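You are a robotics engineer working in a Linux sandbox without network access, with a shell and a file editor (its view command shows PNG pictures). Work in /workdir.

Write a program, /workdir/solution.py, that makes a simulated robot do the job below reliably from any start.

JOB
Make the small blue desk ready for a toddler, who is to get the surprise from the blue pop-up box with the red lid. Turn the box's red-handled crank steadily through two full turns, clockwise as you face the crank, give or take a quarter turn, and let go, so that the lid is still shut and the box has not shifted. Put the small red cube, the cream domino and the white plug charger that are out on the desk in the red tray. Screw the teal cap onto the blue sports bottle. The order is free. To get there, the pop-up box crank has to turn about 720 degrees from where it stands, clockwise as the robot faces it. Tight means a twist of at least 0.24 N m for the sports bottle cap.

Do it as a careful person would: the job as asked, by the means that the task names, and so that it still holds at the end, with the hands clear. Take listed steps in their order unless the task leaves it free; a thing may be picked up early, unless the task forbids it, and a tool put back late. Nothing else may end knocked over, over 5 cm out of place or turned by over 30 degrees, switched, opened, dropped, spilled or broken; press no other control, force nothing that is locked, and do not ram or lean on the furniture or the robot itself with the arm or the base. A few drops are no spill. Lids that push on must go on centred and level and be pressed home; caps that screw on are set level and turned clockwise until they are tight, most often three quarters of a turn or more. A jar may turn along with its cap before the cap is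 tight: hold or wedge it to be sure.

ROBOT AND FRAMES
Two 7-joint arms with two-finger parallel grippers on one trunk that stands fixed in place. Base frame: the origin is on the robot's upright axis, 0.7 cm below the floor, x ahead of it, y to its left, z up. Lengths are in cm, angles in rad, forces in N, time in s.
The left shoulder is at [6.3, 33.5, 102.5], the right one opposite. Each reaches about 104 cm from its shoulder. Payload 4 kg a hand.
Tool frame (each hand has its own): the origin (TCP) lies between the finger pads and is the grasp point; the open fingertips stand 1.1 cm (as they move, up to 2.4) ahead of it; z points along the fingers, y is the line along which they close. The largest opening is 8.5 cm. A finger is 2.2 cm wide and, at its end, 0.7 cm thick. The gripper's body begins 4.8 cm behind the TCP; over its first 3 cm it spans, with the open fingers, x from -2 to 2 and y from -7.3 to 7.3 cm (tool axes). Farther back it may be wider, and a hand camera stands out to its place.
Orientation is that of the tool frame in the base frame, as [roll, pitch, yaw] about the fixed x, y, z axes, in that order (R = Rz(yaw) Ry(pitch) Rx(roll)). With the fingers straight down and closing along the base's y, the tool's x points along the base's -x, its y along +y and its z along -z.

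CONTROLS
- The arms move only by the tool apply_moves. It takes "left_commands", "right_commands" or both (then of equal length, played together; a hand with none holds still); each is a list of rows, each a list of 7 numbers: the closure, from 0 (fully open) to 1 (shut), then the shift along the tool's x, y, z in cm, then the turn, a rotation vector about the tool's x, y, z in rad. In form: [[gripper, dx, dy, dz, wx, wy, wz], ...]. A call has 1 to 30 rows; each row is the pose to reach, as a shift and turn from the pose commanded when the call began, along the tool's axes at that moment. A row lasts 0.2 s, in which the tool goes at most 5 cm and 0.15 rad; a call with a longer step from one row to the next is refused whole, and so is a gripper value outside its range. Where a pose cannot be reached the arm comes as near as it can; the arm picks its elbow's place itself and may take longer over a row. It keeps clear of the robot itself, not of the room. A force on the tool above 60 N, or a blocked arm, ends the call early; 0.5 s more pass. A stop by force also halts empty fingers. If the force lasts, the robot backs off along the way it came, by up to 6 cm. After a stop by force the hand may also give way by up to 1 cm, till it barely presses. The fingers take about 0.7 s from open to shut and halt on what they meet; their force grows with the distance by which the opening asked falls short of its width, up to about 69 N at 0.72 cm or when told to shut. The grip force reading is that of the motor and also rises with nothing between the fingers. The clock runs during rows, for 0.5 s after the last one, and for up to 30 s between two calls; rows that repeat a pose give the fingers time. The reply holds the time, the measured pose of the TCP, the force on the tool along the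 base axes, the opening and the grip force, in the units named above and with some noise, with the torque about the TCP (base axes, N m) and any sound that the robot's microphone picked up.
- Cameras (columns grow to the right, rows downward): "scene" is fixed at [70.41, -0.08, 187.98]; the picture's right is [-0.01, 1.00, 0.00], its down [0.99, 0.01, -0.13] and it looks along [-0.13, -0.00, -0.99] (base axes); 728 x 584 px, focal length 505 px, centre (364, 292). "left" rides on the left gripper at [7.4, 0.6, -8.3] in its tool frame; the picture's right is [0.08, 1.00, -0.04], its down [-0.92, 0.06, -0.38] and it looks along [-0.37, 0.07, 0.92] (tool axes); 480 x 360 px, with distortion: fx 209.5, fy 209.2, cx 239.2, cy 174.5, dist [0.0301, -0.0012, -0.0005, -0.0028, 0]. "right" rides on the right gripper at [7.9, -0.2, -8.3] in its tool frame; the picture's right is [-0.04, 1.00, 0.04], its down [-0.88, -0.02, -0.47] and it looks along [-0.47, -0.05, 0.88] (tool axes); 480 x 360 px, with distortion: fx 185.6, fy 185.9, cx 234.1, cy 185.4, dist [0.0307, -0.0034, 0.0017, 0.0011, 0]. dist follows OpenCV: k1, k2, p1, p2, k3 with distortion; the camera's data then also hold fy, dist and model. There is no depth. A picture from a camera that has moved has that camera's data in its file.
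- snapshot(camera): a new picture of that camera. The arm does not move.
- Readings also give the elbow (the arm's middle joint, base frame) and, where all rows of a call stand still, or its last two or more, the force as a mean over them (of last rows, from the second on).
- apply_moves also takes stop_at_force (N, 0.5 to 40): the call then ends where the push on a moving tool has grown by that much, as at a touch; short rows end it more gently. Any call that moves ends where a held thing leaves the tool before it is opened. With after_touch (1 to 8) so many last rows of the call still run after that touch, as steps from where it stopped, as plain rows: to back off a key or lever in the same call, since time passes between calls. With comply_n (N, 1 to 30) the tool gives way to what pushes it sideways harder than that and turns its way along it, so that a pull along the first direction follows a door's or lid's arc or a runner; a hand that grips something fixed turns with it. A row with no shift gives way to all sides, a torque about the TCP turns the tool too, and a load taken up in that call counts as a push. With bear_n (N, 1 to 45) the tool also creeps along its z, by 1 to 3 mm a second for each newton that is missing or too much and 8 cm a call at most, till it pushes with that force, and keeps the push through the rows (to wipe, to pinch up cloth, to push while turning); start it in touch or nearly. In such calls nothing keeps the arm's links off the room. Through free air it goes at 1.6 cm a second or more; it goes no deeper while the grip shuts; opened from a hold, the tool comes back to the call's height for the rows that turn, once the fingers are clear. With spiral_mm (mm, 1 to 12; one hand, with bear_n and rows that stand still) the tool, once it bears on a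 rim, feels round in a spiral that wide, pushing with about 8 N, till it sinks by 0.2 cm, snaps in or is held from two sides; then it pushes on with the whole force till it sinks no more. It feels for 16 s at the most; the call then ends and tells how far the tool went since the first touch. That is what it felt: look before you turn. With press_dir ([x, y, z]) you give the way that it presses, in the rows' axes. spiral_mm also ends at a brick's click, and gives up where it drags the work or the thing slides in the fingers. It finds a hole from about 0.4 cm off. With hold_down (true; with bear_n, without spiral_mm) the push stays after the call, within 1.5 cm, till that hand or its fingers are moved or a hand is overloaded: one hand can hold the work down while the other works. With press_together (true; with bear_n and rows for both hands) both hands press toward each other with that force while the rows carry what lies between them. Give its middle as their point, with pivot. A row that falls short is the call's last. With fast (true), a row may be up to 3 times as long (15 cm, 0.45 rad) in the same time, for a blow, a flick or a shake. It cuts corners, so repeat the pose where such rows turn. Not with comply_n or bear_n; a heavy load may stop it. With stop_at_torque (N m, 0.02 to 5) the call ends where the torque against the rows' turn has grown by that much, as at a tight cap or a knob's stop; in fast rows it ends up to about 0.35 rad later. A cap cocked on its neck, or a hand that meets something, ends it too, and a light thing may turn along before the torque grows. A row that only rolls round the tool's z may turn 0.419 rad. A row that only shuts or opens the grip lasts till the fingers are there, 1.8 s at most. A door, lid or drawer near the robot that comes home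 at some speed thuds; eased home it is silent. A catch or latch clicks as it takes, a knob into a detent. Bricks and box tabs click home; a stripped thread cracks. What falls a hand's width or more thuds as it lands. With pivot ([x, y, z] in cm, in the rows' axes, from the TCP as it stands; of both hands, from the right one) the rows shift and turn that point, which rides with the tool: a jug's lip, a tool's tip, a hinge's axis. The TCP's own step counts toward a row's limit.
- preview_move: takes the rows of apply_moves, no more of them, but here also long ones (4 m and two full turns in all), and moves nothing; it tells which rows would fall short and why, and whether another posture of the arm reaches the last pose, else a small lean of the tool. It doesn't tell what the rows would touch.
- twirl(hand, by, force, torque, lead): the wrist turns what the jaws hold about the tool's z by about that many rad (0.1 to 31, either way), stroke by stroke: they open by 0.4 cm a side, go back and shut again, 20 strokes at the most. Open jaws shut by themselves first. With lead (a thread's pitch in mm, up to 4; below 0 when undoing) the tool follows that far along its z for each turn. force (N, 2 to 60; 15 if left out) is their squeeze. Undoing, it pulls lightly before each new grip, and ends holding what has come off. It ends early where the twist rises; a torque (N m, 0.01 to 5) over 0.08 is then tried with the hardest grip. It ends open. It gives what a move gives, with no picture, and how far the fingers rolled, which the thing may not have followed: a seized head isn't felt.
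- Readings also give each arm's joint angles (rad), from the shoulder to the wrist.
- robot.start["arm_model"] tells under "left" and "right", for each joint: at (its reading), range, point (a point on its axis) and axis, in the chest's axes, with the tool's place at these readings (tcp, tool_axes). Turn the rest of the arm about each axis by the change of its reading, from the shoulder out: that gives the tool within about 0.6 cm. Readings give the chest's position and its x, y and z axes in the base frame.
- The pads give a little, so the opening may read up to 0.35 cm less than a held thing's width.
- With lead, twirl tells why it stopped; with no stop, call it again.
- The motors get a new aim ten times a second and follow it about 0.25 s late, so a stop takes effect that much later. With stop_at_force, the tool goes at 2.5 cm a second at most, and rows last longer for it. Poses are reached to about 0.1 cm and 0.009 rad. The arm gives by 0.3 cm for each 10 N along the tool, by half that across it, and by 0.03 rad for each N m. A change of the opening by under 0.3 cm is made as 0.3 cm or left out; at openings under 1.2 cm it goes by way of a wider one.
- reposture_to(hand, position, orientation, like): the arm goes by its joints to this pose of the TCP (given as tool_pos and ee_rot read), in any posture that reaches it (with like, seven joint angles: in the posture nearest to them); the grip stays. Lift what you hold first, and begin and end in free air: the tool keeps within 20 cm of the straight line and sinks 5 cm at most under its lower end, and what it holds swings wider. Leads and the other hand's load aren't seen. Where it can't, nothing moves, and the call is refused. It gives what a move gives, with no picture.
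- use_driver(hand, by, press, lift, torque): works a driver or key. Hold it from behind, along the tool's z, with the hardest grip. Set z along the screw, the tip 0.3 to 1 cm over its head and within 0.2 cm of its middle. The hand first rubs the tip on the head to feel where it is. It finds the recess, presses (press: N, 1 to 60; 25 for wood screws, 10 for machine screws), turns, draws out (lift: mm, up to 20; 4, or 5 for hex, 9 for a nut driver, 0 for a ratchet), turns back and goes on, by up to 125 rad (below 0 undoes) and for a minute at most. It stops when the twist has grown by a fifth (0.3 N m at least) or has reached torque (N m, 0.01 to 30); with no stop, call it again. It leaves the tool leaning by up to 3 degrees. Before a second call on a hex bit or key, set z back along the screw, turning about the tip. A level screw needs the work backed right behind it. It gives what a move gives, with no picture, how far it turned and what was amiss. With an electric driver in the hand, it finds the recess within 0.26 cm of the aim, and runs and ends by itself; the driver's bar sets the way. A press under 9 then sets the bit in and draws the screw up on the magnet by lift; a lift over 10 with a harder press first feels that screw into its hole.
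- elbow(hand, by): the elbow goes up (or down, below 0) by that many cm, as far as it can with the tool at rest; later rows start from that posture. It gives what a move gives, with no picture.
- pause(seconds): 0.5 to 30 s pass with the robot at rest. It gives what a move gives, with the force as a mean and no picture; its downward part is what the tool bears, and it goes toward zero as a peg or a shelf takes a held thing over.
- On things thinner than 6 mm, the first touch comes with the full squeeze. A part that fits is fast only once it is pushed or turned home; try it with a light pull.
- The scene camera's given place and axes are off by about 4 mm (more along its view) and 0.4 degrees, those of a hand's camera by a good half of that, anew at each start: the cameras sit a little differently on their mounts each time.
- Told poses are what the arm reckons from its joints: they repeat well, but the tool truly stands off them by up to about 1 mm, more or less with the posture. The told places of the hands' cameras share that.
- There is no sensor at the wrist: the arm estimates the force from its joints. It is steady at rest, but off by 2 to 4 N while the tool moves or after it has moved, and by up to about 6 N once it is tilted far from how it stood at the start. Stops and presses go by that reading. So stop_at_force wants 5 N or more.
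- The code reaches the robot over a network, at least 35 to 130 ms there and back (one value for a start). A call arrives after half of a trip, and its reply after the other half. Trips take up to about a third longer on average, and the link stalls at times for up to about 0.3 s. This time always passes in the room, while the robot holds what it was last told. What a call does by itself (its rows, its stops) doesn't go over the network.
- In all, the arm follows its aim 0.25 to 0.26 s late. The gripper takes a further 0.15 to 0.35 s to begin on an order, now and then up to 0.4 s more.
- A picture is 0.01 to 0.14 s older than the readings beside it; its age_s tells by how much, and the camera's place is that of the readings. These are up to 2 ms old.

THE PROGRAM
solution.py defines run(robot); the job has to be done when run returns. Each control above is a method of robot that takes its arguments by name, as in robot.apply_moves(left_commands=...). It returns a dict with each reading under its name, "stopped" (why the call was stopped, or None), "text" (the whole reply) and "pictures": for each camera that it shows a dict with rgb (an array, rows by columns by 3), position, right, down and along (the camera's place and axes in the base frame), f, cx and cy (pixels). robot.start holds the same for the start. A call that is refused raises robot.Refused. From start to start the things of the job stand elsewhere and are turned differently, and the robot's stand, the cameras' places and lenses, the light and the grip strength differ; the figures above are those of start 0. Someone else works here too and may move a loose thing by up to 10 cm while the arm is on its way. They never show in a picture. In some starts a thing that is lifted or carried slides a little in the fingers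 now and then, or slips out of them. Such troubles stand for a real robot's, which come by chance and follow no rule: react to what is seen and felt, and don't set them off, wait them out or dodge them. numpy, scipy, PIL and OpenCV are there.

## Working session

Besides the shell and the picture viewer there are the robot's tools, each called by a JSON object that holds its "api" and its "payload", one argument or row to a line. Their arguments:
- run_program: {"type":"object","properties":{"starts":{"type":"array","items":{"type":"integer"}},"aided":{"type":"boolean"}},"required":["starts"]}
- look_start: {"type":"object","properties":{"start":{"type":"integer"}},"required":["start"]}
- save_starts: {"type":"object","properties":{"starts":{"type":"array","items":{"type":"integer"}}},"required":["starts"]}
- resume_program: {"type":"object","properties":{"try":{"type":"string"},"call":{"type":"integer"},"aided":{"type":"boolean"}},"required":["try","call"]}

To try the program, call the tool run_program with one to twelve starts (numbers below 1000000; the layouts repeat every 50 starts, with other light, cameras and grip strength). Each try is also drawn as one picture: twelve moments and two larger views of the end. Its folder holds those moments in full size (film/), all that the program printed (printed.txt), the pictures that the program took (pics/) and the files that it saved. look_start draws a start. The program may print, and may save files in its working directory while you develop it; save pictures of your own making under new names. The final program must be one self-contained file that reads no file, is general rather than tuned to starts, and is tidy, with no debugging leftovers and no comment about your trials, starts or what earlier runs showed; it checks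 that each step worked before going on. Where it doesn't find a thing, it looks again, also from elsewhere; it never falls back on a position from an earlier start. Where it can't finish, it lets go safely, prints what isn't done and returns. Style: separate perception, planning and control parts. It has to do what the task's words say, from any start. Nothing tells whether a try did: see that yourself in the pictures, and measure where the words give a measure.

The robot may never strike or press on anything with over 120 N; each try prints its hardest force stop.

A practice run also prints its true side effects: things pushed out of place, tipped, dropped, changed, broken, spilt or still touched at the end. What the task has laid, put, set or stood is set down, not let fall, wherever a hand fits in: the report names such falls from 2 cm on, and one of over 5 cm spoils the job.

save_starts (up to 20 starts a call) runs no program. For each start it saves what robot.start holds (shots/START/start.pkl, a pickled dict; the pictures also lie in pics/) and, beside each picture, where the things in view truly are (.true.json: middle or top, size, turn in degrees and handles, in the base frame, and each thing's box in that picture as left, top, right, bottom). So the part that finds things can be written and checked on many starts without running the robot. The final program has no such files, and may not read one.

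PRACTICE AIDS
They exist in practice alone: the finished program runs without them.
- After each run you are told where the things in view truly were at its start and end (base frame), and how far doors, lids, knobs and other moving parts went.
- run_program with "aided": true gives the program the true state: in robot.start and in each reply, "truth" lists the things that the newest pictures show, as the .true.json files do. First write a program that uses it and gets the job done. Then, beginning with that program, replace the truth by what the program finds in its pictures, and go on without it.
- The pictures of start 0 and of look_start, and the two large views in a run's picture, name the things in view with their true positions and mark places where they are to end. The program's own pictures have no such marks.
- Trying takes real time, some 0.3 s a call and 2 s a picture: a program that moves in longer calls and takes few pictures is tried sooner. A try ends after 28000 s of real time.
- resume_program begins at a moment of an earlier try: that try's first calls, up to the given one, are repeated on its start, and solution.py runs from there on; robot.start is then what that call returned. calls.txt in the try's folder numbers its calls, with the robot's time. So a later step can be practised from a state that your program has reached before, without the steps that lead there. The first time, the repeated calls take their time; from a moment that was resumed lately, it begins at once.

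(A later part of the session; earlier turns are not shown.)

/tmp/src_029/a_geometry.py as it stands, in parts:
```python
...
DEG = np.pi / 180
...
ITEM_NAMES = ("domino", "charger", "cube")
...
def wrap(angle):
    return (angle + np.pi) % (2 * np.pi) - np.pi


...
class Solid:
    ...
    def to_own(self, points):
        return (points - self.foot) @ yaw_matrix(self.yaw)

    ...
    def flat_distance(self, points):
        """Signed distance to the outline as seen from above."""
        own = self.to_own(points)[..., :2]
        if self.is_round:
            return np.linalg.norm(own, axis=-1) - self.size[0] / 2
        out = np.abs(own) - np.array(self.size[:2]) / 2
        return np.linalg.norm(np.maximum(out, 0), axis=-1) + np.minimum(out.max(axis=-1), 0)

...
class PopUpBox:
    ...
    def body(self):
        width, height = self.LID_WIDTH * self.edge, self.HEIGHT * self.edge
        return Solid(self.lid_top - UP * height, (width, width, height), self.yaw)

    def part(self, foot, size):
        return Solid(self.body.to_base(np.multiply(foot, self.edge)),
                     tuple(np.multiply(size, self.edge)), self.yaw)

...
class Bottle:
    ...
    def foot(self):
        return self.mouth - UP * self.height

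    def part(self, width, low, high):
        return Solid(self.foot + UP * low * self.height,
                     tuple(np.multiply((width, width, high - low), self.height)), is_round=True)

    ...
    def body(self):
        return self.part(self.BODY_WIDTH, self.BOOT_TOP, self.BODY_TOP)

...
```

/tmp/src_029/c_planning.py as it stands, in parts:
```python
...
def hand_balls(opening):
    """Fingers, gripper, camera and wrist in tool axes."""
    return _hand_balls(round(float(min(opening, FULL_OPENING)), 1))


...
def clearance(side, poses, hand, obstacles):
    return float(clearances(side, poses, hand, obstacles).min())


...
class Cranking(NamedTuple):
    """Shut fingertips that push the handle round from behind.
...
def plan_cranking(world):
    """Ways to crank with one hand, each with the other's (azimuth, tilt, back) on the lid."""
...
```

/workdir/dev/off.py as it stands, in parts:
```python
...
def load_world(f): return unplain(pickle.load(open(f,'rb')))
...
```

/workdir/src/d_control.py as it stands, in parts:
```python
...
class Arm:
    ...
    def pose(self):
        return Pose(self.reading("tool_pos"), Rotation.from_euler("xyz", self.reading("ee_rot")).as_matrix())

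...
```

```bash
cd /workdir && cat > /tmp/c2.py <<'E'
exec(open('/workdir/dev/off.py').read())
for run in sorted(glob.glob('runs/02[789]_*')+glob.glob('runs/031_*')):
    F=sorted(glob.glob(f'{run}/world*.pkl'))
    if not F: continue
    world=load_world(F[-1]); box,shut=world.box,hand_balls(0)
    face=box.part((-0.5,0,0),(0,0,0)).foot
    s=f'{run[5:]} edge {box.edge:.1f} face-in {-world.desk.flat_distance(face):.1f} hub-in {-world.desk.flat_distance(box.hub):.1f} foot-level {box.body.foot[2]-world.level:.2f} dyaw {wrap(box.yaw-world.desk.yaw)/DEG:.0f} yaw {box.yaw/DEG:.0f} at {box.body.foot}'
    P=plan_cranking(world)
    if P:
        c=P[0][0]; lap=[c.pose(box,a*DEG) for a in range(0,360,5)]
        s+=f' | {len(P)} {c.side} {c.slant/DEG:.0f} {c.roll/DEG:.0f} desk {clearance(c.side,lap,shut,[world.desk]):.2f}'
    print(s)
E
python3 /tmp/c2.py; grep -n "def find_desk" -A48 src/b_perception.py; grep -n "def survey" -A50 src/b_perception.py
```

```text
027_start102 edge 13.4 face-in 5.1 hub-in 1.7 foot-level 0.14 dyaw -0 yaw -5 at [ 58.53 -22.63  75.67] | 10 left 30 -50 desk 0.94
027_start103 edge 12.4 face-in 4.2 hub-in 1.1 foot-level -0.09 dyaw -0 yaw -5 at [55.49 -1.67 68.37] | 6 left 30 50 desk 0.94
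027_start106 edge 11.9 face-in 5.0 hub-in 2.1 foot-level 0.17 dyaw 0 yaw 5 at [64.01 12.8  67.15] | 16 right 30 25 desk 0.14
027_start108 edge 13.6 face-in 4.9 hub-in 1.5 foot-level 0.15 dyaw -2 yaw -1 at [ 58.46 -19.71  76.82] | 10 left 30 -50 desk 1.00
027_start113 edge 13.8 face-in 5.4 hub-in 2.0 foot-level 0.35 dyaw -0 yaw -2 at [ 61.93 -30.45  77.97] | 4 left 38 -50 desk 1.03
027_start114 edge 12.0 face-in 4.7 hub-in 1.7 foot-level 0.32 dyaw -0 yaw -6 at [ 57.56 -27.25  67.99] | 10 left 30 -50 desk 0.86
027_start115 edge 13.9 face-in 5.1 hub-in 1.6 foot-level -0.59 dyaw 0 yaw 3 at [ 62.92 -24.38  74.08]
028_start110 edge 12.2 face-in 4.5 hub-in 1.5 foot-level -0.11 dyaw -0 yaw 1 at [59.71  0.4  67.41] | 6 right 30 -50 desk 0.46
028_start111 edge 13.7 face-in 4.8 hub-in 1.3 foot-level -0.34 dyaw 0 yaw -2 at [ 62.54 -22.91  74.99] | 2 left 30 -50 desk 0.51
028_start112 edge 11.9 face-in 4.5 hub-in 1.5 foot-level 0.36 dyaw -0 yaw -1 at [58.51  4.83 67.  ] | 22 right 30 0 desk 0.28
028_start114 edge 12.0 face-in 4.7 hub-in 1.7 foot-level 0.27 dyaw -0 yaw -6 at [ 57.56 -27.3   67.93] | 10 left 30 -50 desk 0.80
028_start115 edge 13.9 face-in 4.9 hub-in 1.5 foot-level -0.57 dyaw 0 yaw 3 at [ 62.79 -24.44  74.08]
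028_start117 edge 12.5 face-in 3.5 hub-in 0.4 foot-level -0.70 dyaw -0 yaw 6 at [65.29 -7.75 66.87] | 2 left 38 50 desk 0.24
028_start118 edge 13.6 face-in 5.0 hub-in 1.6 foot-level 0.44 dyaw 0 yaw -7 at [ 53.09 -33.4   76.13] | 2 left 38 -50 desk 1.10
028_start150 edge 13.8 face-in 5.0 hub-in 1.6 foot-level -0.22 dyaw 0 yaw -0 at [60.55 -1.15 76.39] | 10 left 30 25 desk 0.08
028_start166 edge 12.1 face-in 4.6 hub-in 1.6 foot-level 0.34 dyaw -0 yaw 3 at [59.21 -9.53 67.63] | 12 left 30 -25 desk 0.49
029_start118 edge 13.5 face-in 5.2 hub-in 1.8 foot-level 0.57 dyaw 0 yaw -7 at [ 53.03 -33.35  76.31] | 2 left 38 -50 desk 1.21
029_start151 edge 12.2 face-in 4.7 hub-in 1.6 foot-level 0.32 dyaw 0 yaw 4 at [60.71 18.26 67.18] | 8 right 30 50 desk 1.28
029_start20 edge 12.3 face-in 4.4 hub-in 1.3 foot-level 0.07 dyaw -0 yaw -1 at [ 60.89 -20.33  68.32] | 8 left 30 -50 desk 0.66
029_start21 edge 12.5 face-in 4.6 hub-in 1.4 foot-level 0.12 dyaw -0 yaw -1 at [ 62.15 -17.71  69.88] | 8 left 30 -50 desk 0.76
029_start22 edge 12.5 face-in 4.7 hub-in 1.6 foot-level 0.20 dyaw -14 yaw -17 at [ 60.68 -28.8   69.71] | 12 left 30 -25 desk 0.41
029_start23 edge 12.2 face-in 4.4 hub-in 1.4 foot-level 0.45 dyaw -0 yaw -2 at [62.94 -3.94 68.44] | 28 left 30 0 desk 0.41
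029_start24 edge 12.1 face-in 4.2 hub-in 1.2 foot-level 0.71 dyaw -0 yaw -0 at [57.07  5.94 67.05] | 28 right 30 0 desk 0.65
029_start25 edge 13.4 face-in 5.4 hub-in 2.0 foot-level 0.03 dyaw -0 yaw -45 at [ 47.66 -36.92  76.13] | 6 left 30 -25 desk 0.37
029_start26 edge 11.9 face-in 4.4 hub-in 1.5 foot-level 0.04 dyaw -0 yaw -6 at [ 64.18 -16.95  65.62] | 8 left 30 -50 desk 0.55
029_start27 edge 12.3 face-in 5.1 hub-in 2.0 foot-level 0.71 dyaw -0 yaw -5 at [ 59.99 -17.19  70.21] | 20 left 30 -25 desk 0.89
031_start28 edge 12.2 face-in 4.3 hub-in 1.2 foot-level 0.60 dyaw -0 yaw -1 at [64.05  3.92 67.96] | 28 right 30 0 desk 0.57
031_start29 edge 12.4 face-in 4.6 hub-in 1.5 foot-level 0.17 dyaw -0 yaw 5 at [59.04  3.01 69.6 ] | 12 right 30 -25 desk 0.37
031_start30 edge 12.3 face-in 5.0 hub-in 2.0 foot-level 0.46 dyaw -1 yaw -6 at [64.97 -1.42 68.65] | 28 left 30 0 desk 0.43
031_start31 edge 13.7 face-in 4.6 hub-in 1.1 foot-level 0.13 dyaw -0 yaw -1 at [59.18 -4.77 76.79] | 12 right 30 -25 desk 0.51
031_start32 edge 12.2 face-in 4.5 hub-in 1.4 foot-level -0.14 dyaw -0 yaw 4 at [ 60.7  -12.37  67.42] | 4 left 30 -50 desk 0.44
031_start33 edge 12.2 face-in 3.9 hub-in 0.9 foot-level -0.35 dyaw -0 yaw -6 at [ 61.57 -17.42  65.85]
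031_start34 edge 12.3 face-in 4.8 hub-in 1.8 foot-level -0.25 dyaw -1 yaw 5 at [65.46 -6.88 68.64] | 2 left 38 50 desk 0.59
031_start35 edge 12.5 face-in 4.5 hub-in 1.3 foot-level -0.69 dyaw -0 yaw -0 at [ 56.51 -12.92  68.69]
031_start36 edge 12.6 face-in 4.7 hub-in 1.6 foot-level 0.24 dyaw -1 yaw -3 at [ 57.47 -24.42  70.83] | 8 left 30 -50 desk 0.89
031_start37 edge 13.9 face-in 4.9 hub-in 1.4 foot-level 0.09 dyaw -0 yaw 5 at [ 64.92 -20.55  77.14] | 8 left 30 -50 desk 0.98
388:def find_desk(views, box):
389-    """The blue top on which the box stands: where a top of the desk's proportions covers most blue."""
390-    level, cell = box.body.foot[2], 0.5
391-    size = np.multiply(DESK_SHAPE, level)
392-    best = (-1.0,)
393-    for yaw in box.yaw + np.arange(-12, 13, 2) * DEG:
394-        grid = level_grid(Solid(box.body.foot, (*2 * size[:2], 0), yaw), level, cell)
395-        votes = [view.sample(view.mask("blue"), view.project(grid)) for view in views]
396-        blue = (np.sum(votes, axis=0) / np.maximum(np.sum([view.sees(grid) for view in views], axis=0), 2)) ** 2
397-        cover = ndimage.uniform_filter(blue, (size[:2] / cell).astype(int), mode="constant")
398-        if cover.max() > best[0]:
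399-            best = (cover.max(), grid[cover > 0.995 * cover.max()].mean(axis=0), yaw)
400-    return Solid(at_height(best[1], 0), tuple(size), best[2])
401-
402-
403-# --- The bottle and its cap --------------------------------------------------
404-
405-def fit_bottle(views, bottle, spread, reach, hiders=()):
406-    """The bottle fitted to the views, or None; spread is for its foot and its height."""
407-    def make(v):
408-        return Bottle(v[:3] + UP * v[3], v[3])
409-
410-    def model(v):
411-        neck, body = make(v).neck, make(v).body
412-        return [neck.corners(), np.vstack([body.corners(), circle(neck.foot, 0.53 * neck.size[0])])]
413-
414-    values, support, _ = fit_outline(views, "cyan", model, [*bottle.foot, bottle.height], spread, reach, hiders)
415-    return make(values) if support > 0.45 else None
416-
417-
418-def find_bottle(views, world):
419-    """The bottle where it stands on the desk, or None; a height that is known already is kept.
420-
421-    From above its cap may hide it, so the views from the hands are also asked alone.
422-    """
423-    edge, hiders = world.box.edge, [world.box.body.grown(0.5)]
424-    grid = level_grid(world.desk, world.level, 0.5)
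425-    height, doubt = (1.9 * edge, 1.5) if world.bottle is None else (world.bottle.height, 0.001)
426-    for asked in (views, [view for view in views if view.on_hand]):
427-        cyan = np.ones(grid.shape[:2], bool)
428-        for share in (0.85, 1.1, 1.35):
429-            agreed, count = coloured(asked, "cyan", grid + UP * share * edge, hiders)
430-            cyan &= agreed & (count > 1)
431-        for _, patch in patches(cyan, grid, 5)[:2]:
432-            guess = Bottle(patch.foot + UP * height, height)
433-            bottle = fit_bottle(asked, guess, (2, 2, 0.001, doubt), 1.8, hiders)
434-            if bottle is not None:
435-                return bottle
436-    return None
708:def survey(views, known):
709-    """What is known, brought up to date by views from all round, the scene's first; None until the box is found."""
710-    box = find_box(views)
711-    if known is None and box is None:
712-        return None
713-    world = replace(known, box=box or known.box, clutter=[]) if known else World(find_desk(views, box), box)
714-    find_things(views, world, LOOSE_THINGS)
715-    return world
716-
717-
718-def has_slid(before, after, solid):
719-    """Whether a thing that was gripped as solid has moved in the fingers between two views of that hand."""
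720-    inside = before.silhouette(solid.grown(-0.25).corners()) & (before.clear > 0)
721-    details = [ndimage.gaussian_laplace(np.log(view.rgb[..., 1] + 10), 2.5)[inside] for view in (before, after)]
722-    return np.corrcoef(*details)[0, 1] < 0.25
```

```bash
cd /workdir && ls shots | tr '\n' ' '; ls runs/031_start30; cat dev/wrap.py; cat dev/mc2.py; ls runs | grep -E "start[0-9]+$" | sed 's/.*start//' | awk '{print $1%50}' | sort -n | uniq -c | awk '{printf "%s:%s ",$2,$1}'
```

```text
0 1 10 11 12 13 14 15 16 17 18 19 2 3 4 5 50 51 52 53 54 55 56 57 58 59 6 60 61 62 63 64 65 66 67 68 69 7 8 9 calls.txt
film
film.png
log.txt
offsets.pkl
pics
printed.txt
slid079.pkl
slid081.pkl
slid083.pkl
slid085.pkl
slid087.pkl
slid089.pkl
slid261.pkl
slid263.pkl
slid265.pkl
slid267.pkl
slid269.pkl
slid271.pkl
solution.py
truth005.json
truth033.json
truth058.json
truth061.json
truth064.json
truth067.json
truth249.json
truth280.json
truth320.json
truth323.json
truth326.json
truth329.json
truth332.json
truth335.json
truth338.json
world005.pkl
world033.pkl
world058.pkl
world061.pkl
world064.pkl
world067.pkl
world249.pkl
world280.pkl
world320.pkl
world323.pkl
world326.pkl
world329.pkl
world332.pkl
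world335.pkl
world338.pkl


# ---- development wrapper ----
import json as _json, pickle as _pickle, time as _time, traceback as _tb, sys as _sys
np.set_printoptions(precision=2,suppress=True,linewidth=200)
_T={}; _W={}; _LOG=[None]; _N=[0]
def log(*a): print(*a,file=_LOG[0],flush=True)
@@OFF@@
def _state(n):
    t=_T.get(n)
    if not t: return '-'
    return f"{t['centre']} y{t.get('yaw')} t{t.get('tilt')} z{t.get('foot_top_z',[0])[0]}" if 'now' not in t else f"{t['centre']} now {t['now']}"
class _Spy:
    def __init__(s,r):
        s.r=r; s.Refused=r.Refused; s.start=r.start
        if len(s.start.get('pictures',{}))<3 or 'left_tool_pos' not in s.start:
            s.start=dict(r.pause(seconds=.5)); s.start['pictures']={c:r.snapshot(camera=c)['pictures'][c] for c in ('scene','left','right')}
        s.note(s.start)
    def note(s,rep):
        for t in rep.get('truth') or []:
            n=t['name']+('_top' if 'top' in t else ''); _T[n]=t; o=_W.setdefault(n,t)
            if 'centre' not in t: continue
            held=any(rep.get(h+'_grasp_force',0)>20 and rep[h+'_gripper_width']>.5 and apart(rep[h+'_tool_pos'],t['centre'])<3.5 for h in SIDES)
            if np.linalg.norm(np.subtract(o['centre'],t['centre']))>.19:
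                if not held and not n.endswith('_top') and 'crank' not in n: log('@',_N[0],n,'moved',np.subtract(t['centre'],o['centre']),'tilt',t.get('tilt'))
                _W[n]=t
    def __getattr__(s,n):
        def f(**k):
            who='<'.join(x.name for x in _tb.extract_stack()[::-1][1:7] if x.name not in('act','play','g','<genexpr>','picture','work_through','attempt'))[:44]
            _N[0]+=1
            try: rep=getattr(s.r,n)(**k)
            except s.Refused as e: log('   ',_N[0],n,'REFUSED',e); raise
            s.note(rep)
            if n=='preview_move':
                if 'fall short' in rep['text']: log('   ',_N[0],'preview',rep['text'][:200])
            elif n=='snapshot': log('   ',_N[0],'snap',k['camera'],who)
            else:
                h=k.get('hand') or ('left' if 'left_commands' in k else 'right')
                log('   ',_N[0],h[0].upper(),who,'t',rep['clock'],rep[h+'_tool_pos'],'F',rep[h+'_wrist_force'],'Tz',rep['right_ft_torque'][2],rep['left_ft_torque'][2],'w',rep[h+'_gripper_width'],rep[h+'_grasp_force'],('J '+f1(rep[h+'_joint angles'])+' E %d'%rep[h+'_elbow'][2]) if 'travel' in who or 'repos' in who or 'elbow' in who else '',('STOP '+rep['stopped'][8:70].replace('the force on the tool changed','F')) if rep['stopped'] else '',*['SOUND %s'%rep[x] for x in rep if ('sound' in x or 'hear' in x or 'micro' in x) and rep[x]])
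            if n!='preview_move' and 'short' in rep['text']: log('   ',_N[0],'SHORT',[l for l in rep['text'].split('\n') if 'short' in l][0][:180])
            return rep
        return f
def _hook(cls,name,after):
    f=getattr(cls,name)
    def g(self,*a,**k):
        t=_time.process_time()
        try: r=f(self,*a,**k)
        except Setback as e: log('!!',_N[0],name,e); raise
        try:
            m=after(self,r,*a)
            if m is not None: log('#',_N[0],name,'%.1fs'%(_time.process_time()-t),m)
        except Exception as e: log('#',_N[0],name,'(no truth)')
        return r
    setattr(cls,name,g)
def _err(s,*keys): return '|'.join(x for x in errors(s.station.world,_T).split('|') if x[:3] in keys)
def _lr(s,r,*a):
    _pickle.dump(_plain(s.world),open('world%03d.pkl'%_N[0],'wb')); _json.dump(_T,open('truth%03d.json'%_N[0],'w'))
    return errors(s.world,_T) if _T else f'{list(s.world.items)} tray {s.world.tray is not None} bottle {s.world.bottle is not None} cap {s.world.cap is not None} capped {s.world.is_capped} missing {set(s.world.missing) or 0}'
def _plain(x):
    import dataclasses
    if dataclasses.is_dataclass(x): return ('@',type(x).__name__,{f.name:_plain(getattr(x,f.name)) for f in dataclasses.fields(x)})
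    if isinstance(x,dict): return {k:_plain(v) for k,v in x.items()}
    if isinstance(x,list): return [_plain(v) for v in x]
    return x
def _tl(p): return 'az %d tilt %d'%(p.azimuth/DEG,np.arccos(min(1,-p.axes[2,2]))/DEG)
_hook(Station,'look_round',_lr)
_hook(Station,'look_from_elsewhere',lambda s,r:'missing %s '%set(s.world.missing)+' '.join(k[:3]+' '+f1(v.body.foot) for k,v in s.world.items.items()))
_hs=has_slid
def has_slid(b,a,solid):
    inside=b.silhouette(solid.grown(-0.25).corners())&(b.clear>0)
    d=[ndimage.gaussian_laplace(np.log(v.rgb[...,1]+10),2.5)[inside] for v in (b,a)]
    _pickle.dump((b.rgb.astype(np.float16),a.rgb.astype(np.float16),inside),open('slid%03d.pkl'%_N[0],'wb'))
    log('#',_N[0],'corr %.2f'%np.corrcoef(*d)[0,1],_state('sports bottle')); return _hs(b,a,solid)
_hook(Stowing,'_follow',lambda s,r,*a:_err(s,s.name[:3]))
_hook(Stowing,'_touch_desk',lambda s,r,*a:_err(s,'lev'))
_hook(Stowing,'_find_tray',lambda s,r,*a:f1((r.outer.foot-_T['domino tray']['centre'])[:2]))
_hook(Stowing,'_pick',lambda s,r,*a:f'{s.name} {r.side} {_tl(r.pose)} w {r.width} of {r.opening:.1f}')
_hook(Stowing,'_set_down',lambda s,r,*a:_err(s,s.name[:3])+' '+_state(NAMES[s.name]))
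_cb=lambda s,r,*a:'cap '+_state('sports bottle cap')+' bot '+_state('sports bottle')
_rrb=reach_round_bottle
def reach_round_bottle(station,arm,*a):
    _rrb(station,arm,*a); log('#',_N[0],'reach_round',_tl(a[0]),len(a),_err(Task(station),'bot') if _T else '')
_hook(BottleMoving,'carry_to',_cb)
_hook(Winding,'_count',lambda s,r,*a:'%d true %s'%(s.turned/DEG,_T.get('pop-up box crank',{}).get('now')) if _sys._getframe(2).f_code.co_name=='_turn' else None)
_hook(Capping,'_pick_cap',lambda s,r,*a:_err(s,'cap')+' '+_tl(a[0].pose))
_hook(Capping,'_aim_cap',lambda s,r,*a:_err(s,'bot')+' true '+str(a[0].pose.to_tool(tcap(_T['sports bottle cap']).foot))+' miss '+str(r.to_base(a[0].pose.to_tool(tcap(_T['sports bottle cap']).foot))-at_height(_T['sports bottle']['centre'],_T['sports bottle']['foot_top_z'][1]+1))+' tilt %s'%_T['sports bottle cap']['tilt'])
_hook(Capping,'_engage',lambda s,r,*a:str(r)+' '+_cb(s,r))
_hook(Capping,'_stroke',lambda s,r,*a:'%d %s '%(r[0]/DEG,r[1])+('rel %d '%((_T['sports bottle cap']['yaw']-_T['sports bottle']['yaw'])%360)+_cb(s,r) if _T else ''))
_hook(Winding,'_measure_box',lambda s,r,*a:'turned %d '%(s.turned/DEG)+(_err(s,'hdl')+' crank %s lid '%_T['pop-up box crank']['now']+_state('pop-up box lid') if _T else f1(s.station.world.box.lid_top)))
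for _c in (Stowing,Capping,BottleMoving,Winding): _hook(_c,'attempt',lambda s,r:str(s))
_wt=work_through
def work_through(station,tasks,**k):
    log('offsets',station.camera_offsets); _pickle.dump(station.camera_offsets,open('offsets.pkl','wb'))
    _wt(station,[t for t,c in zip(tasks,'dhuccw') if c in ONLY],**k)
_run=run
def run(robot):
    _LOG[0]=open('log.txt','w')
    try: _run(_Spy(robot))
    except Exception: log(_tb.format_exc()); raise
exec(open('/workdir/dev/off.py').read())
from multiprocessing import Pool
F=sorted(glob.glob('worlds/*.pkl'))
def make(k):
    rng=np.random.default_rng(k); w=load_world(F[k%len(F)]); w.items={}
    d=at_height((rng.uniform(52,66),rng.uniform(-35,21)),0)-at_height(w.box.lid_top,0)
    w.box.lid_top=w.box.lid_top+d; w.cap.foot=w.cap.foot+d
    for s in [w.desk,w.tray.outer]+w.clutter: s.foot=s.foot+d
    r=w.bottle.height*.155; D,W,_=w.desk.size; anywhere=rng.random()<.15
    while True:
        p=w.desk.to_base((rng.uniform(-.35 if anywhere else -.2,.42)*D,rng.uniform(-.46,.1 if anywhere else -.08)*W,w.level))
        if min(o.flat_distance(p) for o in [w.box.body,w.tray.outer]+w.clutter+w.cap.solids())>r+1.3 and w.desk.flat_distance(p)<-r-.5: break
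    w.bottle=w.bottle.standing_at(p)
    if rng.random()<.25:
        while True:
            p=w.cap.foot+heading(rng.uniform(0,6.3))*rng.uniform(3,10)
            if min(o.flat_distance(p) for o in [w.box.body]+w.bottle.solids())>w.cap.width*.5+1.3 and w.desk.flat_distance(p)<-4: break
        w.cap.foot=p; w.cap.yaw+=rng.uniform(-.5,.5)
    return w
tl=lambda p:'%d/%d'%(p.azimuth/DEG,round(p.tilt/DEG))
def one(k):
    w=make(k); t=time.time(); P=plan_capping(w,False); t=time.time()-t
    how='NONE' if not P else P[0].side+('+carry' if apart(P[0].place,w.bottle.foot)>1 else '')+'+capfirst'*P[0].is_cap_first
    return k,how,'box',w.box.body.foot.round(),'bot',w.box.body.to_own(w.bottle.foot)[:2].round(),w.bottle.foot[:2].round(),'cap',w.box.body.to_own(w.cap.foot)[:2].round(),[len(cap_grasps(w,s)) for s in SIDES] if not P else '',round(t,1)
if __name__=='__main__':
    R=Pool(2).map(one,eval(sys.argv[1]),1)
    import collections; print(collections.Counter(r[1] for r in R),max(r[-1] for r in R))
    for r in [r for r in R if r[1]=='NONE'][:40]: print(*r)
0:20 1:7 2:4 3:4 4:3 5:2 6:6 7:2 8:7 9:2 10:3 11:4 12:2 13:5 14:5 15:5 16:4 17:2 18:5 19:4 20:2 21:2 22:1 23:1 24:2 25:1 26:1 27:1 28:1 29:1 30:1 31:1 32:1 33:1 34:1 35:1 36:1 37:1 
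```

```bash
cd /workdir && cat > dev/collect.py <<'E'
exec(open('/workdir/dev/off.py').read())
import shutil
os.makedirs('worlds2',exist_ok=True)
best={}
for run in sorted(glob.glob('runs/0*_start*')):
    k=int(run.split('start')[1])%50; F=sorted(glob.glob(f'{run}/world*.pkl'))
    if not F or int(run[5:8])<20 or int(F[0][-7:-4])>20: continue
    try: w=load_world(F[0])
    except Exception as e: continue
    if k not in best or len(w.missing)<=len(best[k][1].missing): best[k]=(F[0],w)
for k,(f,w) in sorted(best.items()):
    shutil.copy(f,'worlds2/%02d.pkl'%k)
    own=lambda p:'%3.0f,%3.0f'%tuple(w.box.body.to_own(p)[:2]*12.3/w.box.edge)
    print('%2d'%k,'box %3.0f,%3.0f y%3.0f e%.1f'%(*w.box.body.foot[:2],w.box.yaw/DEG,w.box.edge),'desk',own(w.desk.foot),'tray',own(w.tray.outer.foot),'bot',own(w.bottle.foot),'cap',own(w.cap.foot),*[n[:3]+' '+(own(w.items[n].body.foot) if n in w.items else '   -   ') for n in ITEM_NAMES],'clut',*[own(c.foot)+'h%.0f'%c.size[2] for c in w.clutter])
E
python3 dev/collect.py
```

```text
 0 box  60, -1 y -0 e13.8 desk  12,  6 tray  -0, 27 bot  20,-16 cap  -3,-19 dom   7, 34 cha  -3, 39 cub   8,  9 clut  22, 27h5  29, 27h20
 1 box  60, 18 y  4 e12.2 desk  12,  6 tray   5, 16 bot  23,-15 cap  -3,-19 dom   2, 38 cha  -7, 36 cub  21,  7 clut  21, 27h4  29, 27h18
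 2 box  58,-23 y -5 e13.4 desk  12,  6 tray  -5, 27 bot   8,-27 cap  -3,-19 dom   4, 34 cha   5, 13 cub  12, 18 clut  22, 28h4  29, 28h19
 3 box  55, -2 y -5 e12.4 desk  12,  6 tray  -4, 26 bot  30,-21 cap  -3,-19 dom  -3, 15 cha  -0, 40 cub   2, 11 clut  22, 27h4  29, 27h18
 4 box  55,-23 y -5 e14.1 desk  12,  6 tray   3, 22 bot  12,-14 cap  -3,-19 dom   7, 36 cha  -7, 36 cub  27, -3 clut  22, 28h5  28, 28h20
 5 box  56, 12 y  6 e12.5 desk  12,  6 tray   1, 22 bot  12,-23 cap  -3,-19 dom   5, 36 cha  -7, 35 cub   3, 13 clut  22, 28h4  30, 28h18
 6 box  64, 13 y  5 e11.9 desk  12,  6 tray   1, 25 bot  19,-26 cap  -3,-19 dom   6, 35 cha  -8, 35 cub  15,  6 clut  22, 28h4  29, 28h17
 7 box  64,-13 y -4 e12.1 desk  12,  6 tray   2, 17 bot  15, -9 cap  -3,-19 dom   4, 33 cha  -4, 40 cub  23,  5 clut  22, 28h4  29, 28h18
 8 box  59,-20 y  1 e13.6 desk  12,  6 tray  18, 10 bot  26,-23 cap  -3,-19 dom   7, 34 cha   0, 34 cub   3, 14 clut  22, 28h5  29, 28h20
 9 box  60, -8 y  4 e13.4 desk  12,  6 tray   2, 26 bot  23,-19 cap  -3,-19 dom  12, 37 cha  -6, 15 cub   2, 12 clut  22, 28h4  29, 28h19
10 box  60,  0 y  2 e12.2 desk  12,  6 tray  -4, 19 bot  31,-24 cap  -3,-19 dom  11, 27 cha  -7, 36 cub   6, 33 clut  22, 27h4  29, 27h18
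11 box  63,-23 y -2 e13.7 desk  12,  6 tray  -0, 17 bot   6,-12 cap  -3,-19 dom   8, 39 cha  -6, 32 cub  15,  5 clut  22, 28h5  30, 28h20
12 box  58,  5 y -0 e11.9 desk  12,  6 tray   3, 23 bot  23,-21 cap  -3,-19 dom  10, 34 cha   3, 37 cub  -1, 13 clut  22, 28h4  30, 28h17
13 box  62,-30 y -2 e13.8 desk  12,  6 tray   7, 30 bot  24, -8 cap  -3,-19 dom  -0, 11 cha  -4, 39 cub  11, -9 clut  22, 28h5  29, 28h20
14 box  57,-27 y -6 e12.0 desk  12,  6 tray  -4, 17 bot  23,-22 cap  -3,-19 dom   8, 25 cha   8, 32 cub   4, 11 clut  22, 28h4  29, 28h17
15 box  62,-24 y  3 e13.6 desk  12,  6 tray   1, 22 bot  15, -8 cap  -3,-19 dom  -3, 37 cha   5, 40 cub    -    clut  22, 27h4  30, 27h20
16 box  59,-10 y  3 e12.1 desk  12,  6 tray   3, 22 bot  21, -3 cap  -3,-19 dom  -3, 34 cha   0, 12 cub  20, 15 clut  22, 28h4  29, 28h18
17 box  65, -8 y  6 e12.5 desk  12,  6 tray   3, 23 bot  27, -9 cap  -3,-19 dom  11, 35 cha   1, 36 cub   3, 14 clut  22, 27h4  30, 27h18
18 box  53,-33 y -7 e13.6 desk  12,  7 tray  -7, 21 bot  17, -5 cap  -3,-19 dom   9, 24 cha  -4, 38 cub  15, 11 clut  22, 28h4  29, 28h20
19 box  63, 16 y  5 e11.9 desk  12,  6 tray   0, 23 bot  23,-20 cap  -3,-19 dom  -3, 39 cha  -1, 14 cub  19, -5 clut  22, 27h4  29, 27h17
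20 box  61,-20 y -0 e12.3 desk  12,  6 tray   1, 24 bot  14,-16 cap  -3,-19 dom  -5, 13 cha   3, 39 cub  13, -7 clut  22, 28h4  29, 28h18
21 box  62,-18 y -1 e12.5 desk  12,  6 tray  -4, 22 bot  24,-10 cap  -3,-19 dom  11, 25 cha   0, 37 cub  13, 12 clut  22, 28h4  29, 28h18
22 box  61,-29 y -3 e12.5 desk  12,  6 tray  -1, 20 bot  13,-25 cap  -3,-19 dom   9, 31 cha   9, 35 cub   8, -8 clut  22, 28h4  29, 28h18
23 box  63, -4 y -2 e12.2 desk  12,  6 tray  -4, 22 bot  28,-12 cap  -3,-19 dom   5, 41 cha  -8, 35 cub  18, -9 clut  22, 28h4  30, 28h18
24 box  57,  5 y -0 e12.9 desk  12,  6 tray   0, 17 bot  31,-18 cap  -3,-19 dom  -7, 30 cha  -2, 34 cub  13, -8 clut  22, 28h4  30, 28h19
25 box  48,-37 y-44 e13.4 desk  12,  6 tray  -0, 23 bot  27,-10 cap  -3,-19 dom  30, 39 cha   3, 39 cub  -5, 16 clut  22, 28h4  30, 28h19
26 box  64,-17 y -6 e11.9 desk  12,  6 tray   2, 21 bot  22,-23 cap  -3,-19 dom   8, 38 cha  -2, 36 cub  10, -6 clut  22, 28h4  29, 28h17
27 box  60,-17 y -4 e12.3 desk  12,  6 tray   3, 19 bot  28,-22 cap  -3,-19 dom   1, 35 cha  -7, 36 cub  20,  3 clut  22, 28h4  29, 28h18
28 box  64,  4 y -1 e12.2 desk  12,  6 tray  -7, 20 bot  20,-17 cap  -3,-19 dom   4, 18 cha  -8, 32 cub  15,  6 clut  22, 27h4  30, 27h18
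29 box  59,  3 y  5 e12.4 desk  12,  6 tray   4, 19 bot  16,-11 cap  -3,-19 dom  12, 37 cha  -3, 32 cub  19,  4 clut  22, 28h4  30, 28h18
30 box  65, -2 y -6 e12.3 desk  12,  6 tray  -5, 20 bot  29,-18 cap  -3,-19 dom   7, 36 cha   9, 27 cub  11,  4 clut  22, 28h4  29, 28h18
31 box  59, -5 y -1 e13.7 desk  13,  6 tray  -5, 18 bot  10,-16 cap  -3,-19 dom   7, 24 cha   2, 37 cub  15, -5 clut  22, 28h5  30, 28h20
32 box  61,-12 y  5 e12.2 desk  12,  6 tray   1, 26 bot  28,-13 cap  -3,-19 dom   9, 34 cha   2, 39 cub  -5, 10 clut  22, 28h4  29, 28h18
33 box  62,-17 y -6 e12.2 desk  12,  7 tray   3, 14 bot  14, -6 cap  -3,-19 dom   4, 35 cha  -8, 32 cub  28,  9 clut  22, 28h4  29, 28h18
34 box  65, -7 y  5 e12.3 desk  12,  6 tray   2, 22 bot  14, -5 cap  -3,-19 dom   7, 32 cha   1, 38 cub   6, 11 clut  22, 28h4  30, 28h18
35 box  57,-13 y -0 e12.5 desk  12,  7 tray   2, 27 bot  29,-10 cap  -3,-19 dom   6, 39 cha   1, 15 cub  17, 12 clut  22, 28h4  29, 28h18
36 box  57,-24 y -2 e12.6 desk  12,  6 tray  -2, 22 bot   7,-14 cap  -3,-19 dom  -3, 31 cha  -6, 39 cub  25,  8 clut  22, 28h4  29, 28h18
37 box  65,-21 y  6 e13.9 desk  12,  6 tray   6, 19 bot  12,-19 cap  -3,-19 dom   6, 36 cha  -7, 28 cub  -4, 14 clut  22, 27h5  29, 27h20
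```

```bash
cd /workdir && cp -r src /tmp/src_031 && cat dev/ed.py && cat > /tmp/c3.py <<'E'
exec(open('/workdir/dev/off.py').read())
for k in (26,37):
    world=load_world('worlds2/%02d.pkl'%k); box,shut=world.box,hand_balls(0)
    desk=replace(world.desk,size=(*world.desk.size[:2],box.body.foot[2]))
    for slant in (24,30,38,46):
        print(k,slant,*['%d:%.2f/%.2f'%(r,*[clearance('left',[Cranking('left',slant*DEG,r*DEG).pose(box,a*DEG) for a in range(0,360,5)],shut,[d]) for d in (desk,replace(desk,size=(desk.size[0]+6,*desk.size[1:])))]) for r in (-75,-62,-50,-37,-25,0,25,37,50,62,75)])
E
python3 /tmp/c3.py; for r in 029_start23 029_start24 031_start28 031_start30 028_start112 031_start34 031_start32; do echo $r; grep -E "_turn" runs/$r/log.txt | grep -v snap | cut -c1-150 | head -9; done
```

```text
class F:
    def __init__(s,k):
        import glob; s.p=glob.glob('/workdir/src/'+k+'_*.py')[0] if len(k)==1 else k; s.s=open(s.p).read()
    def r(s,a,b):
        assert s.s.count(a)==1,(s.s.count(a),a); s.s=s.s.replace(a,b); open(s.p,'w').write(s.s)
    def span(s,a,b,new):
        assert s.s.count(a)==1,(s.s.count(a),a); i=s.s.index(a); j=s.s.index(b,i+1) if b else len(s.s); s.s=s.s[:i]+new+s.s[j:]; open(s.p,'w').write(s.s)
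26 24 -75:0.98/-0.36 -62:0.75/0.01 -50:0.61/0.23 -37:0.46/0.46 -25:0.26/0.26 0:0.07/0.07 25:0.10/0.10 37:0.43/0.43 50:0.98/0.51 62:1.47/0.46 75:1.45/0.10
26 30 -75:0.98/-0.29 -62:0.67/0.03 -50:0.51/0.35 -37:0.34/0.34 -25:0.12/0.12 0:-0.09/-0.09 25:-0.04/-0.04 37:0.31/0.31 50:0.89/0.66 62:1.44/0.59 75:1.49/0.04
26 38 -75:0.92/-0.61 -62:0.56/0.01 -50:0.36/0.36 -37:0.15/0.15 -25:-0.09/-0.09 0:-0.32/-0.32 25:-0.25/-0.25 37:0.13/0.13 50:0.74/0.74 62:1.40/0.73 75:1.50/-0.21
26 46 -75:0.84/-0.81 -62:0.42/-0.04 -50:0.16/0.16 -37:-0.10/-0.10 -25:-0.38/-0.38 0:-0.63/-0.63 25:-0.54/-0.54 37:-0.12/-0.12 50:0.53/0.53 62:1.32/0.83 75:1.34/-0.35
37 24 -75:1.46/0.05 -62:1.21/0.22 -50:1.03/0.51 -37:0.81/0.81 -25:0.58/0.58 0:0.41/0.41 25:0.50/0.50 37:0.88/0.88 50:1.50/0.92 62:1.95/0.83 75:1.92/0.37
37 30 -75:1.45/-0.03 -62:1.12/0.29 -50:0.90/0.64 -37:0.66/0.66 -25:0.40/0.40 0:0.21/0.21 25:0.32/0.32 37:0.73/0.73 50:1.39/1.09 62:1.93/1.00 75:1.96/0.31
37 38 -75:1.38/-0.34 -62:0.97/0.32 -50:0.70/0.70 -37:0.41/0.41 -25:0.12/0.12 0:-0.10/-0.10 25:0.04/0.04 37:0.49/0.49 50:1.20/1.20 62:1.88/1.17 75:1.93/0.22
37 46 -75:1.16/-0.45 -62:0.79/0.30 -50:0.44/0.44 -37:0.09/0.09 -25:-0.24/-0.24 0:-0.50/-0.50 25:-0.32/-0.32 37:0.18/0.18 50:0.95/0.95 62:1.80/1.26 75:1.61/-0.10
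029_start23
    312 L move<settle<_turn t 547.3 [47.6, -0.16, 77.36] F [-0.7, -2.1, 4.7] Tz 0.14 0.41 w 0.0 54.2  
    313 L feel<_turn t 549.8 [52.17, -0.23, 77.43] F [-1.1, 0.1, 4.1] Tz 0.12 0.15 w 0.0 53.5  
    314 L move<_turn t 556.4 [52.1, -1.01, 71.27] F [-1.1, 0.0, 3.2] Tz 0.12 0.26 w 0.0 53.6  
    316 L move<_turn t 560.5 [52.06, -1.68, 79.75] F [-0.6, 0.3, 3.2] Tz 0.05 0.09 w 0.0 53.8  
    318 L move<_turn t 567.2 [52.11, 0.28, 72.83] F [-1.4, -2.3, 4.3] Tz 0.04 0.3 w 0.0 54.2  
    320 L move<_turn t 570.1 [52.06, -1.9, 80.01] F [-0.9, -0.3, 3.4] Tz 0.02 0.19 w 0.0 53.8  
    322 L move<_turn t 572.6 [47.64, -0.07, 77.49] F [0.6, -0.6, 3.4] Tz 0.07 0.29 w 0.0 54.2  
    323 L move<_turn t 573.8 [43.92, -6.94, 78.09] F [-0.7, -0.4, 4.0] Tz 0.04 0.2 w 0.0 53.9  
029_start24
    271 R move<settle<_turn t 496.9 [41.31, 9.07, 76.1] F [-1.1, 1.4, 0.7] Tz -0.2 -0.01 w 0.0 29.3  
    272 R feel<_turn t 499.4 [45.84, 9.12, 76.06] F [-1.2, 1.6, 1.6] Tz -0.23 -0.02 w 0.0 28.6  
    273 R move<_turn t 506.7 [45.81, 8.7, 69.89] F [-2.4, 2.0, 0.3] Tz -0.12 0.02 w 0.0 28.5  
    275 R move<_turn t 510.9 [45.73, 7.75, 78.31] F [2.0, 2.1, 0.7] Tz -0.34 0.0 w 0.0 28.5  
    277 R move<_turn t 517.6 [45.77, 9.99, 71.29] F [0.7, 1.5, 0.5] Tz -0.38 -0.01 w 0.0 28.9  
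    279 R move<_turn t 520.7 [45.79, 7.38, 78.4] F [1.4, 1.3, 1.0] Tz -0.26 0.0 w 0.0 28.7  
    281 R move<_turn t 523.2 [41.34, 9.14, 76.07] F [-0.6, 0.7, 0.0] Tz -0.16 0.0 w 0.0 29.0  
    282 R move<_turn t 524.4 [37.79, 2.53, 76.55] F [0.5, 1.4, 2.9] Tz -0.21 -0.01 w 0.0 28.8  
031_start28
    323 R move<settle<_turn t 570.0 [48.91, 7.34, 77.08] F [-1.7, -2.0, -0.3] Tz 0.28 -0.17 w 0.0 25.0  
    324 R move<settle<_turn t 570.7 [48.76, 7.48, 77.12] F [0.9, -1.4, 0.3] Tz 0.19 -0.18 w 0.0 24.9  
    325 R feel<_turn t 573.3 [53.37, 7.34, 77.04] F [-2.7, -2.2, 0.9] Tz 0.17 -0.19 w 0.0 25.2  
    326 R move<_turn t 579.8 [53.34, 6.95, 70.98] F [0.5, -1.3, -3.6] Tz 0.08 -0.2 w 0.0 25.1  
    328 R move<_turn t 583.2 [53.37, 5.82, 79.4] F [-2.5, 0.0, -0.8] Tz -0.02 -0.19 w 0.0 25.6  
    330 R move<_turn t 590.6 [53.32, 8.14, 72.28] F [-0.7, -2.4, -2.3] Tz 0.33 -0.23 w 0.0 25.1  
    332 R move<_turn t 594.2 [53.3, 5.97, 79.49] F [0.0, -1.0, -2.9] Tz 0.12 -0.22 w 0.0 25.0  
    334 R move<_turn t 596.7 [48.78, 7.42, 76.96] F [-1.6, -1.3, -1.2] Tz 0.07 -0.22 w 0.0 25.2  
    335 R move<_turn t 598.6 [45.29, 0.89, 77.55] F [-2.9, -0.4, 0.4] Tz 0.11 -0.23 w 0.0 25.2  
031_start30
    293 L move<settle<_turn t 510.2 [49.96, 3.35, 77.64] F [-0.2, 2.0, 3.6] Tz 0.07 -0.33 w 0.0 29.1  
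    294 L move<settle<_turn t 511.8 [50.2, 3.28, 77.5] F [-0.6, 1.0, 1.8] Tz 0.08 -0.19 w 0.0 29.0  
    295 L move<settle<_turn t 512.5 [50.01, 3.35, 77.59] F [0.3, -0.1, 0.5] Tz 0.07 -0.12 w 0.0 29.1  
    296 L feel<_turn t 515.1 [54.64, 2.82, 77.62] F [2.1, 0.5, 0.9] Tz 0.08 -0.19 w 0.0 29.5  
    297 L move<_turn t 521.6 [54.51, 2.27, 71.32] F [-0.5, 0.2, -1.5] Tz 0.04 -0.06 w 0.0 28.5  
    299 L move<_turn t 525.7 [54.46, 1.37, 79.91] F [2.5, 1.8, 0.7] Tz 0.03 -0.42 w 0.0 28.4  
    301 L move<_turn t 533.1 [54.62, 3.64, 72.8] F [0.7, 0.3, -0.8] Tz 0.05 -0.1 w 0.0 28.7  
    303 L move<_turn t 536.1 [54.43, 0.94, 80.31] F [1.4, 1.5, -1.3] Tz 0.05 -0.41 w 0.0 28.9  
    305 L move<_turn t 538.6 [50.03, 3.22, 77.8] F [1.8, -0.1, 0.8] Tz 0.06 0.02 w 0.0 28.5  
028_start112
    255 L move<settle<_turn t 474.9 [42.77, 8.34, 75.18] F [1.4, -2.3, -3.6] Tz 0.07 0.56 w 0.0 64.0  
    256 L feel<_turn t 477.6 [47.29, 8.3, 75.14] F [0.5, -2.4, -3.9] Tz 0.05 0.45 w 0.0 63.5  
    257 L move<_turn t 484.2 [47.25, 6.9, 69.38] F [0.5, -1.5, -4.9] Tz -0.07 0.34 w 0.0 63.8  
    259 L move<_turn t 488.4 [47.33, 4.12, 78.41] F [1.5, -0.2, -4.7] Tz -0.03 0.16 w 0.0 63.2  
    261 L move<_turn t 495.2 [47.25, 8.97, 72.91] F [2.0, -2.6, -4.4] Tz -0.04 0.51 w 0.0 70.7  
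    263 L move<_turn t 497.7 [47.27, 5.76, 77.35] F [1.4, -0.2, -3.3] Tz -0.03 0.19 w 0.0 63.2  
    265 L move<_turn t 500.3 [42.84, 8.16, 75.45] F [1.8, -0.5, -4.1] Tz -0.01 0.32 w 0.0 63.7  
    266 L move<_turn t 501.6 [39.23, -0.12, 74.77] F [2.2, -0.6, -3.5] Tz -0.04 0.27 w 0.0 63.2  
031_start34
    289 L move<settle<_turn t 520.3 [49.0, -4.13, 79.07] F [-1.7, 0.2, 1.3] Tz -0.01 0.12 w 0.0 66.8  
    290 L move<settle<_turn t 521.1 [49.11, -4.0, 79.13] F [-1.7, 0.6, 1.0] Tz -0.03 0.02 w 0.0 67.3  
    291 L feel<_turn t 523.6 [53.51, -3.5, 79.16] F [-3.4, 0.2, -0.7] Tz -0.04 0.12 w 0.0 66.5  
    292 L move<_turn t 530.2 [53.67, -5.53, 72.11] F [-0.3, -1.4, -2.8] Tz -0.02 0.1 w 0.0 66.5  
    294 L move<_turn t 537.1 [54.31, -11.49, 72.86] F [-1.1, -1.1, 2.2] Tz -0.09 0.28 w 0.0 66.4  
    296 L move<_turn t 543.5 [53.72, -5.4, 80.26] F [-0.5, 0.9, -1.0] Tz -0.11 -0.07 w 0.0 67.6  
    298 L move<_turn t 546.1 [49.09, -4.0, 79.18] F [-0.6, 0.1, 0.8] Tz -0.1 0.04 w 0.0 66.8  
    299 L move<_turn t 547.4 [45.95, -8.48, 80.58] F [0.7, 0.4, 0.3] Tz -0.1 -0.05 w 0.0 66.7  
031_start32
    285 L move<settle<_turn t 481.2 [44.32, -9.25, 77.74] F [2.9, -0.5, 1.4] Tz 0.12 -0.09 w 0.0 68.5  
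    286 L feel<_turn t 483.8 [48.87, -8.86, 77.8] F [2.8, -1.5, 1.5] Tz 0.13 0.06 w 0.0 68.4  
    287 L move<_turn t 490.3 [49.05, -10.89, 70.73] F [1.3, -2.8, 0.4] Tz 0.1 0.22 w 0.0 68.4  
    289 L move<_turn t 497.0 [49.52, -16.76, 71.63] F [2.6, -0.4, 0.7] Tz 0.04 -0.08 w 0.0 68.5  
    291 L move<_turn t 502.4 [49.0, -11.03, 79.06] F [2.3, 0.0, 1.0] Tz 0.03 -0.13 w 0.0 68.2  
    293 L move<_turn t 504.9 [44.46, -9.39, 77.97] F [2.6, -1.8, 1.4] Tz 0.02 -0.02 w 0.0 68.4  
    294 L move<_turn t 505.8 [41.21, -13.59, 79.29] F [2.4, -1.0, 1.3] Tz 0.04 0.04 w 0.0 68.6  
```

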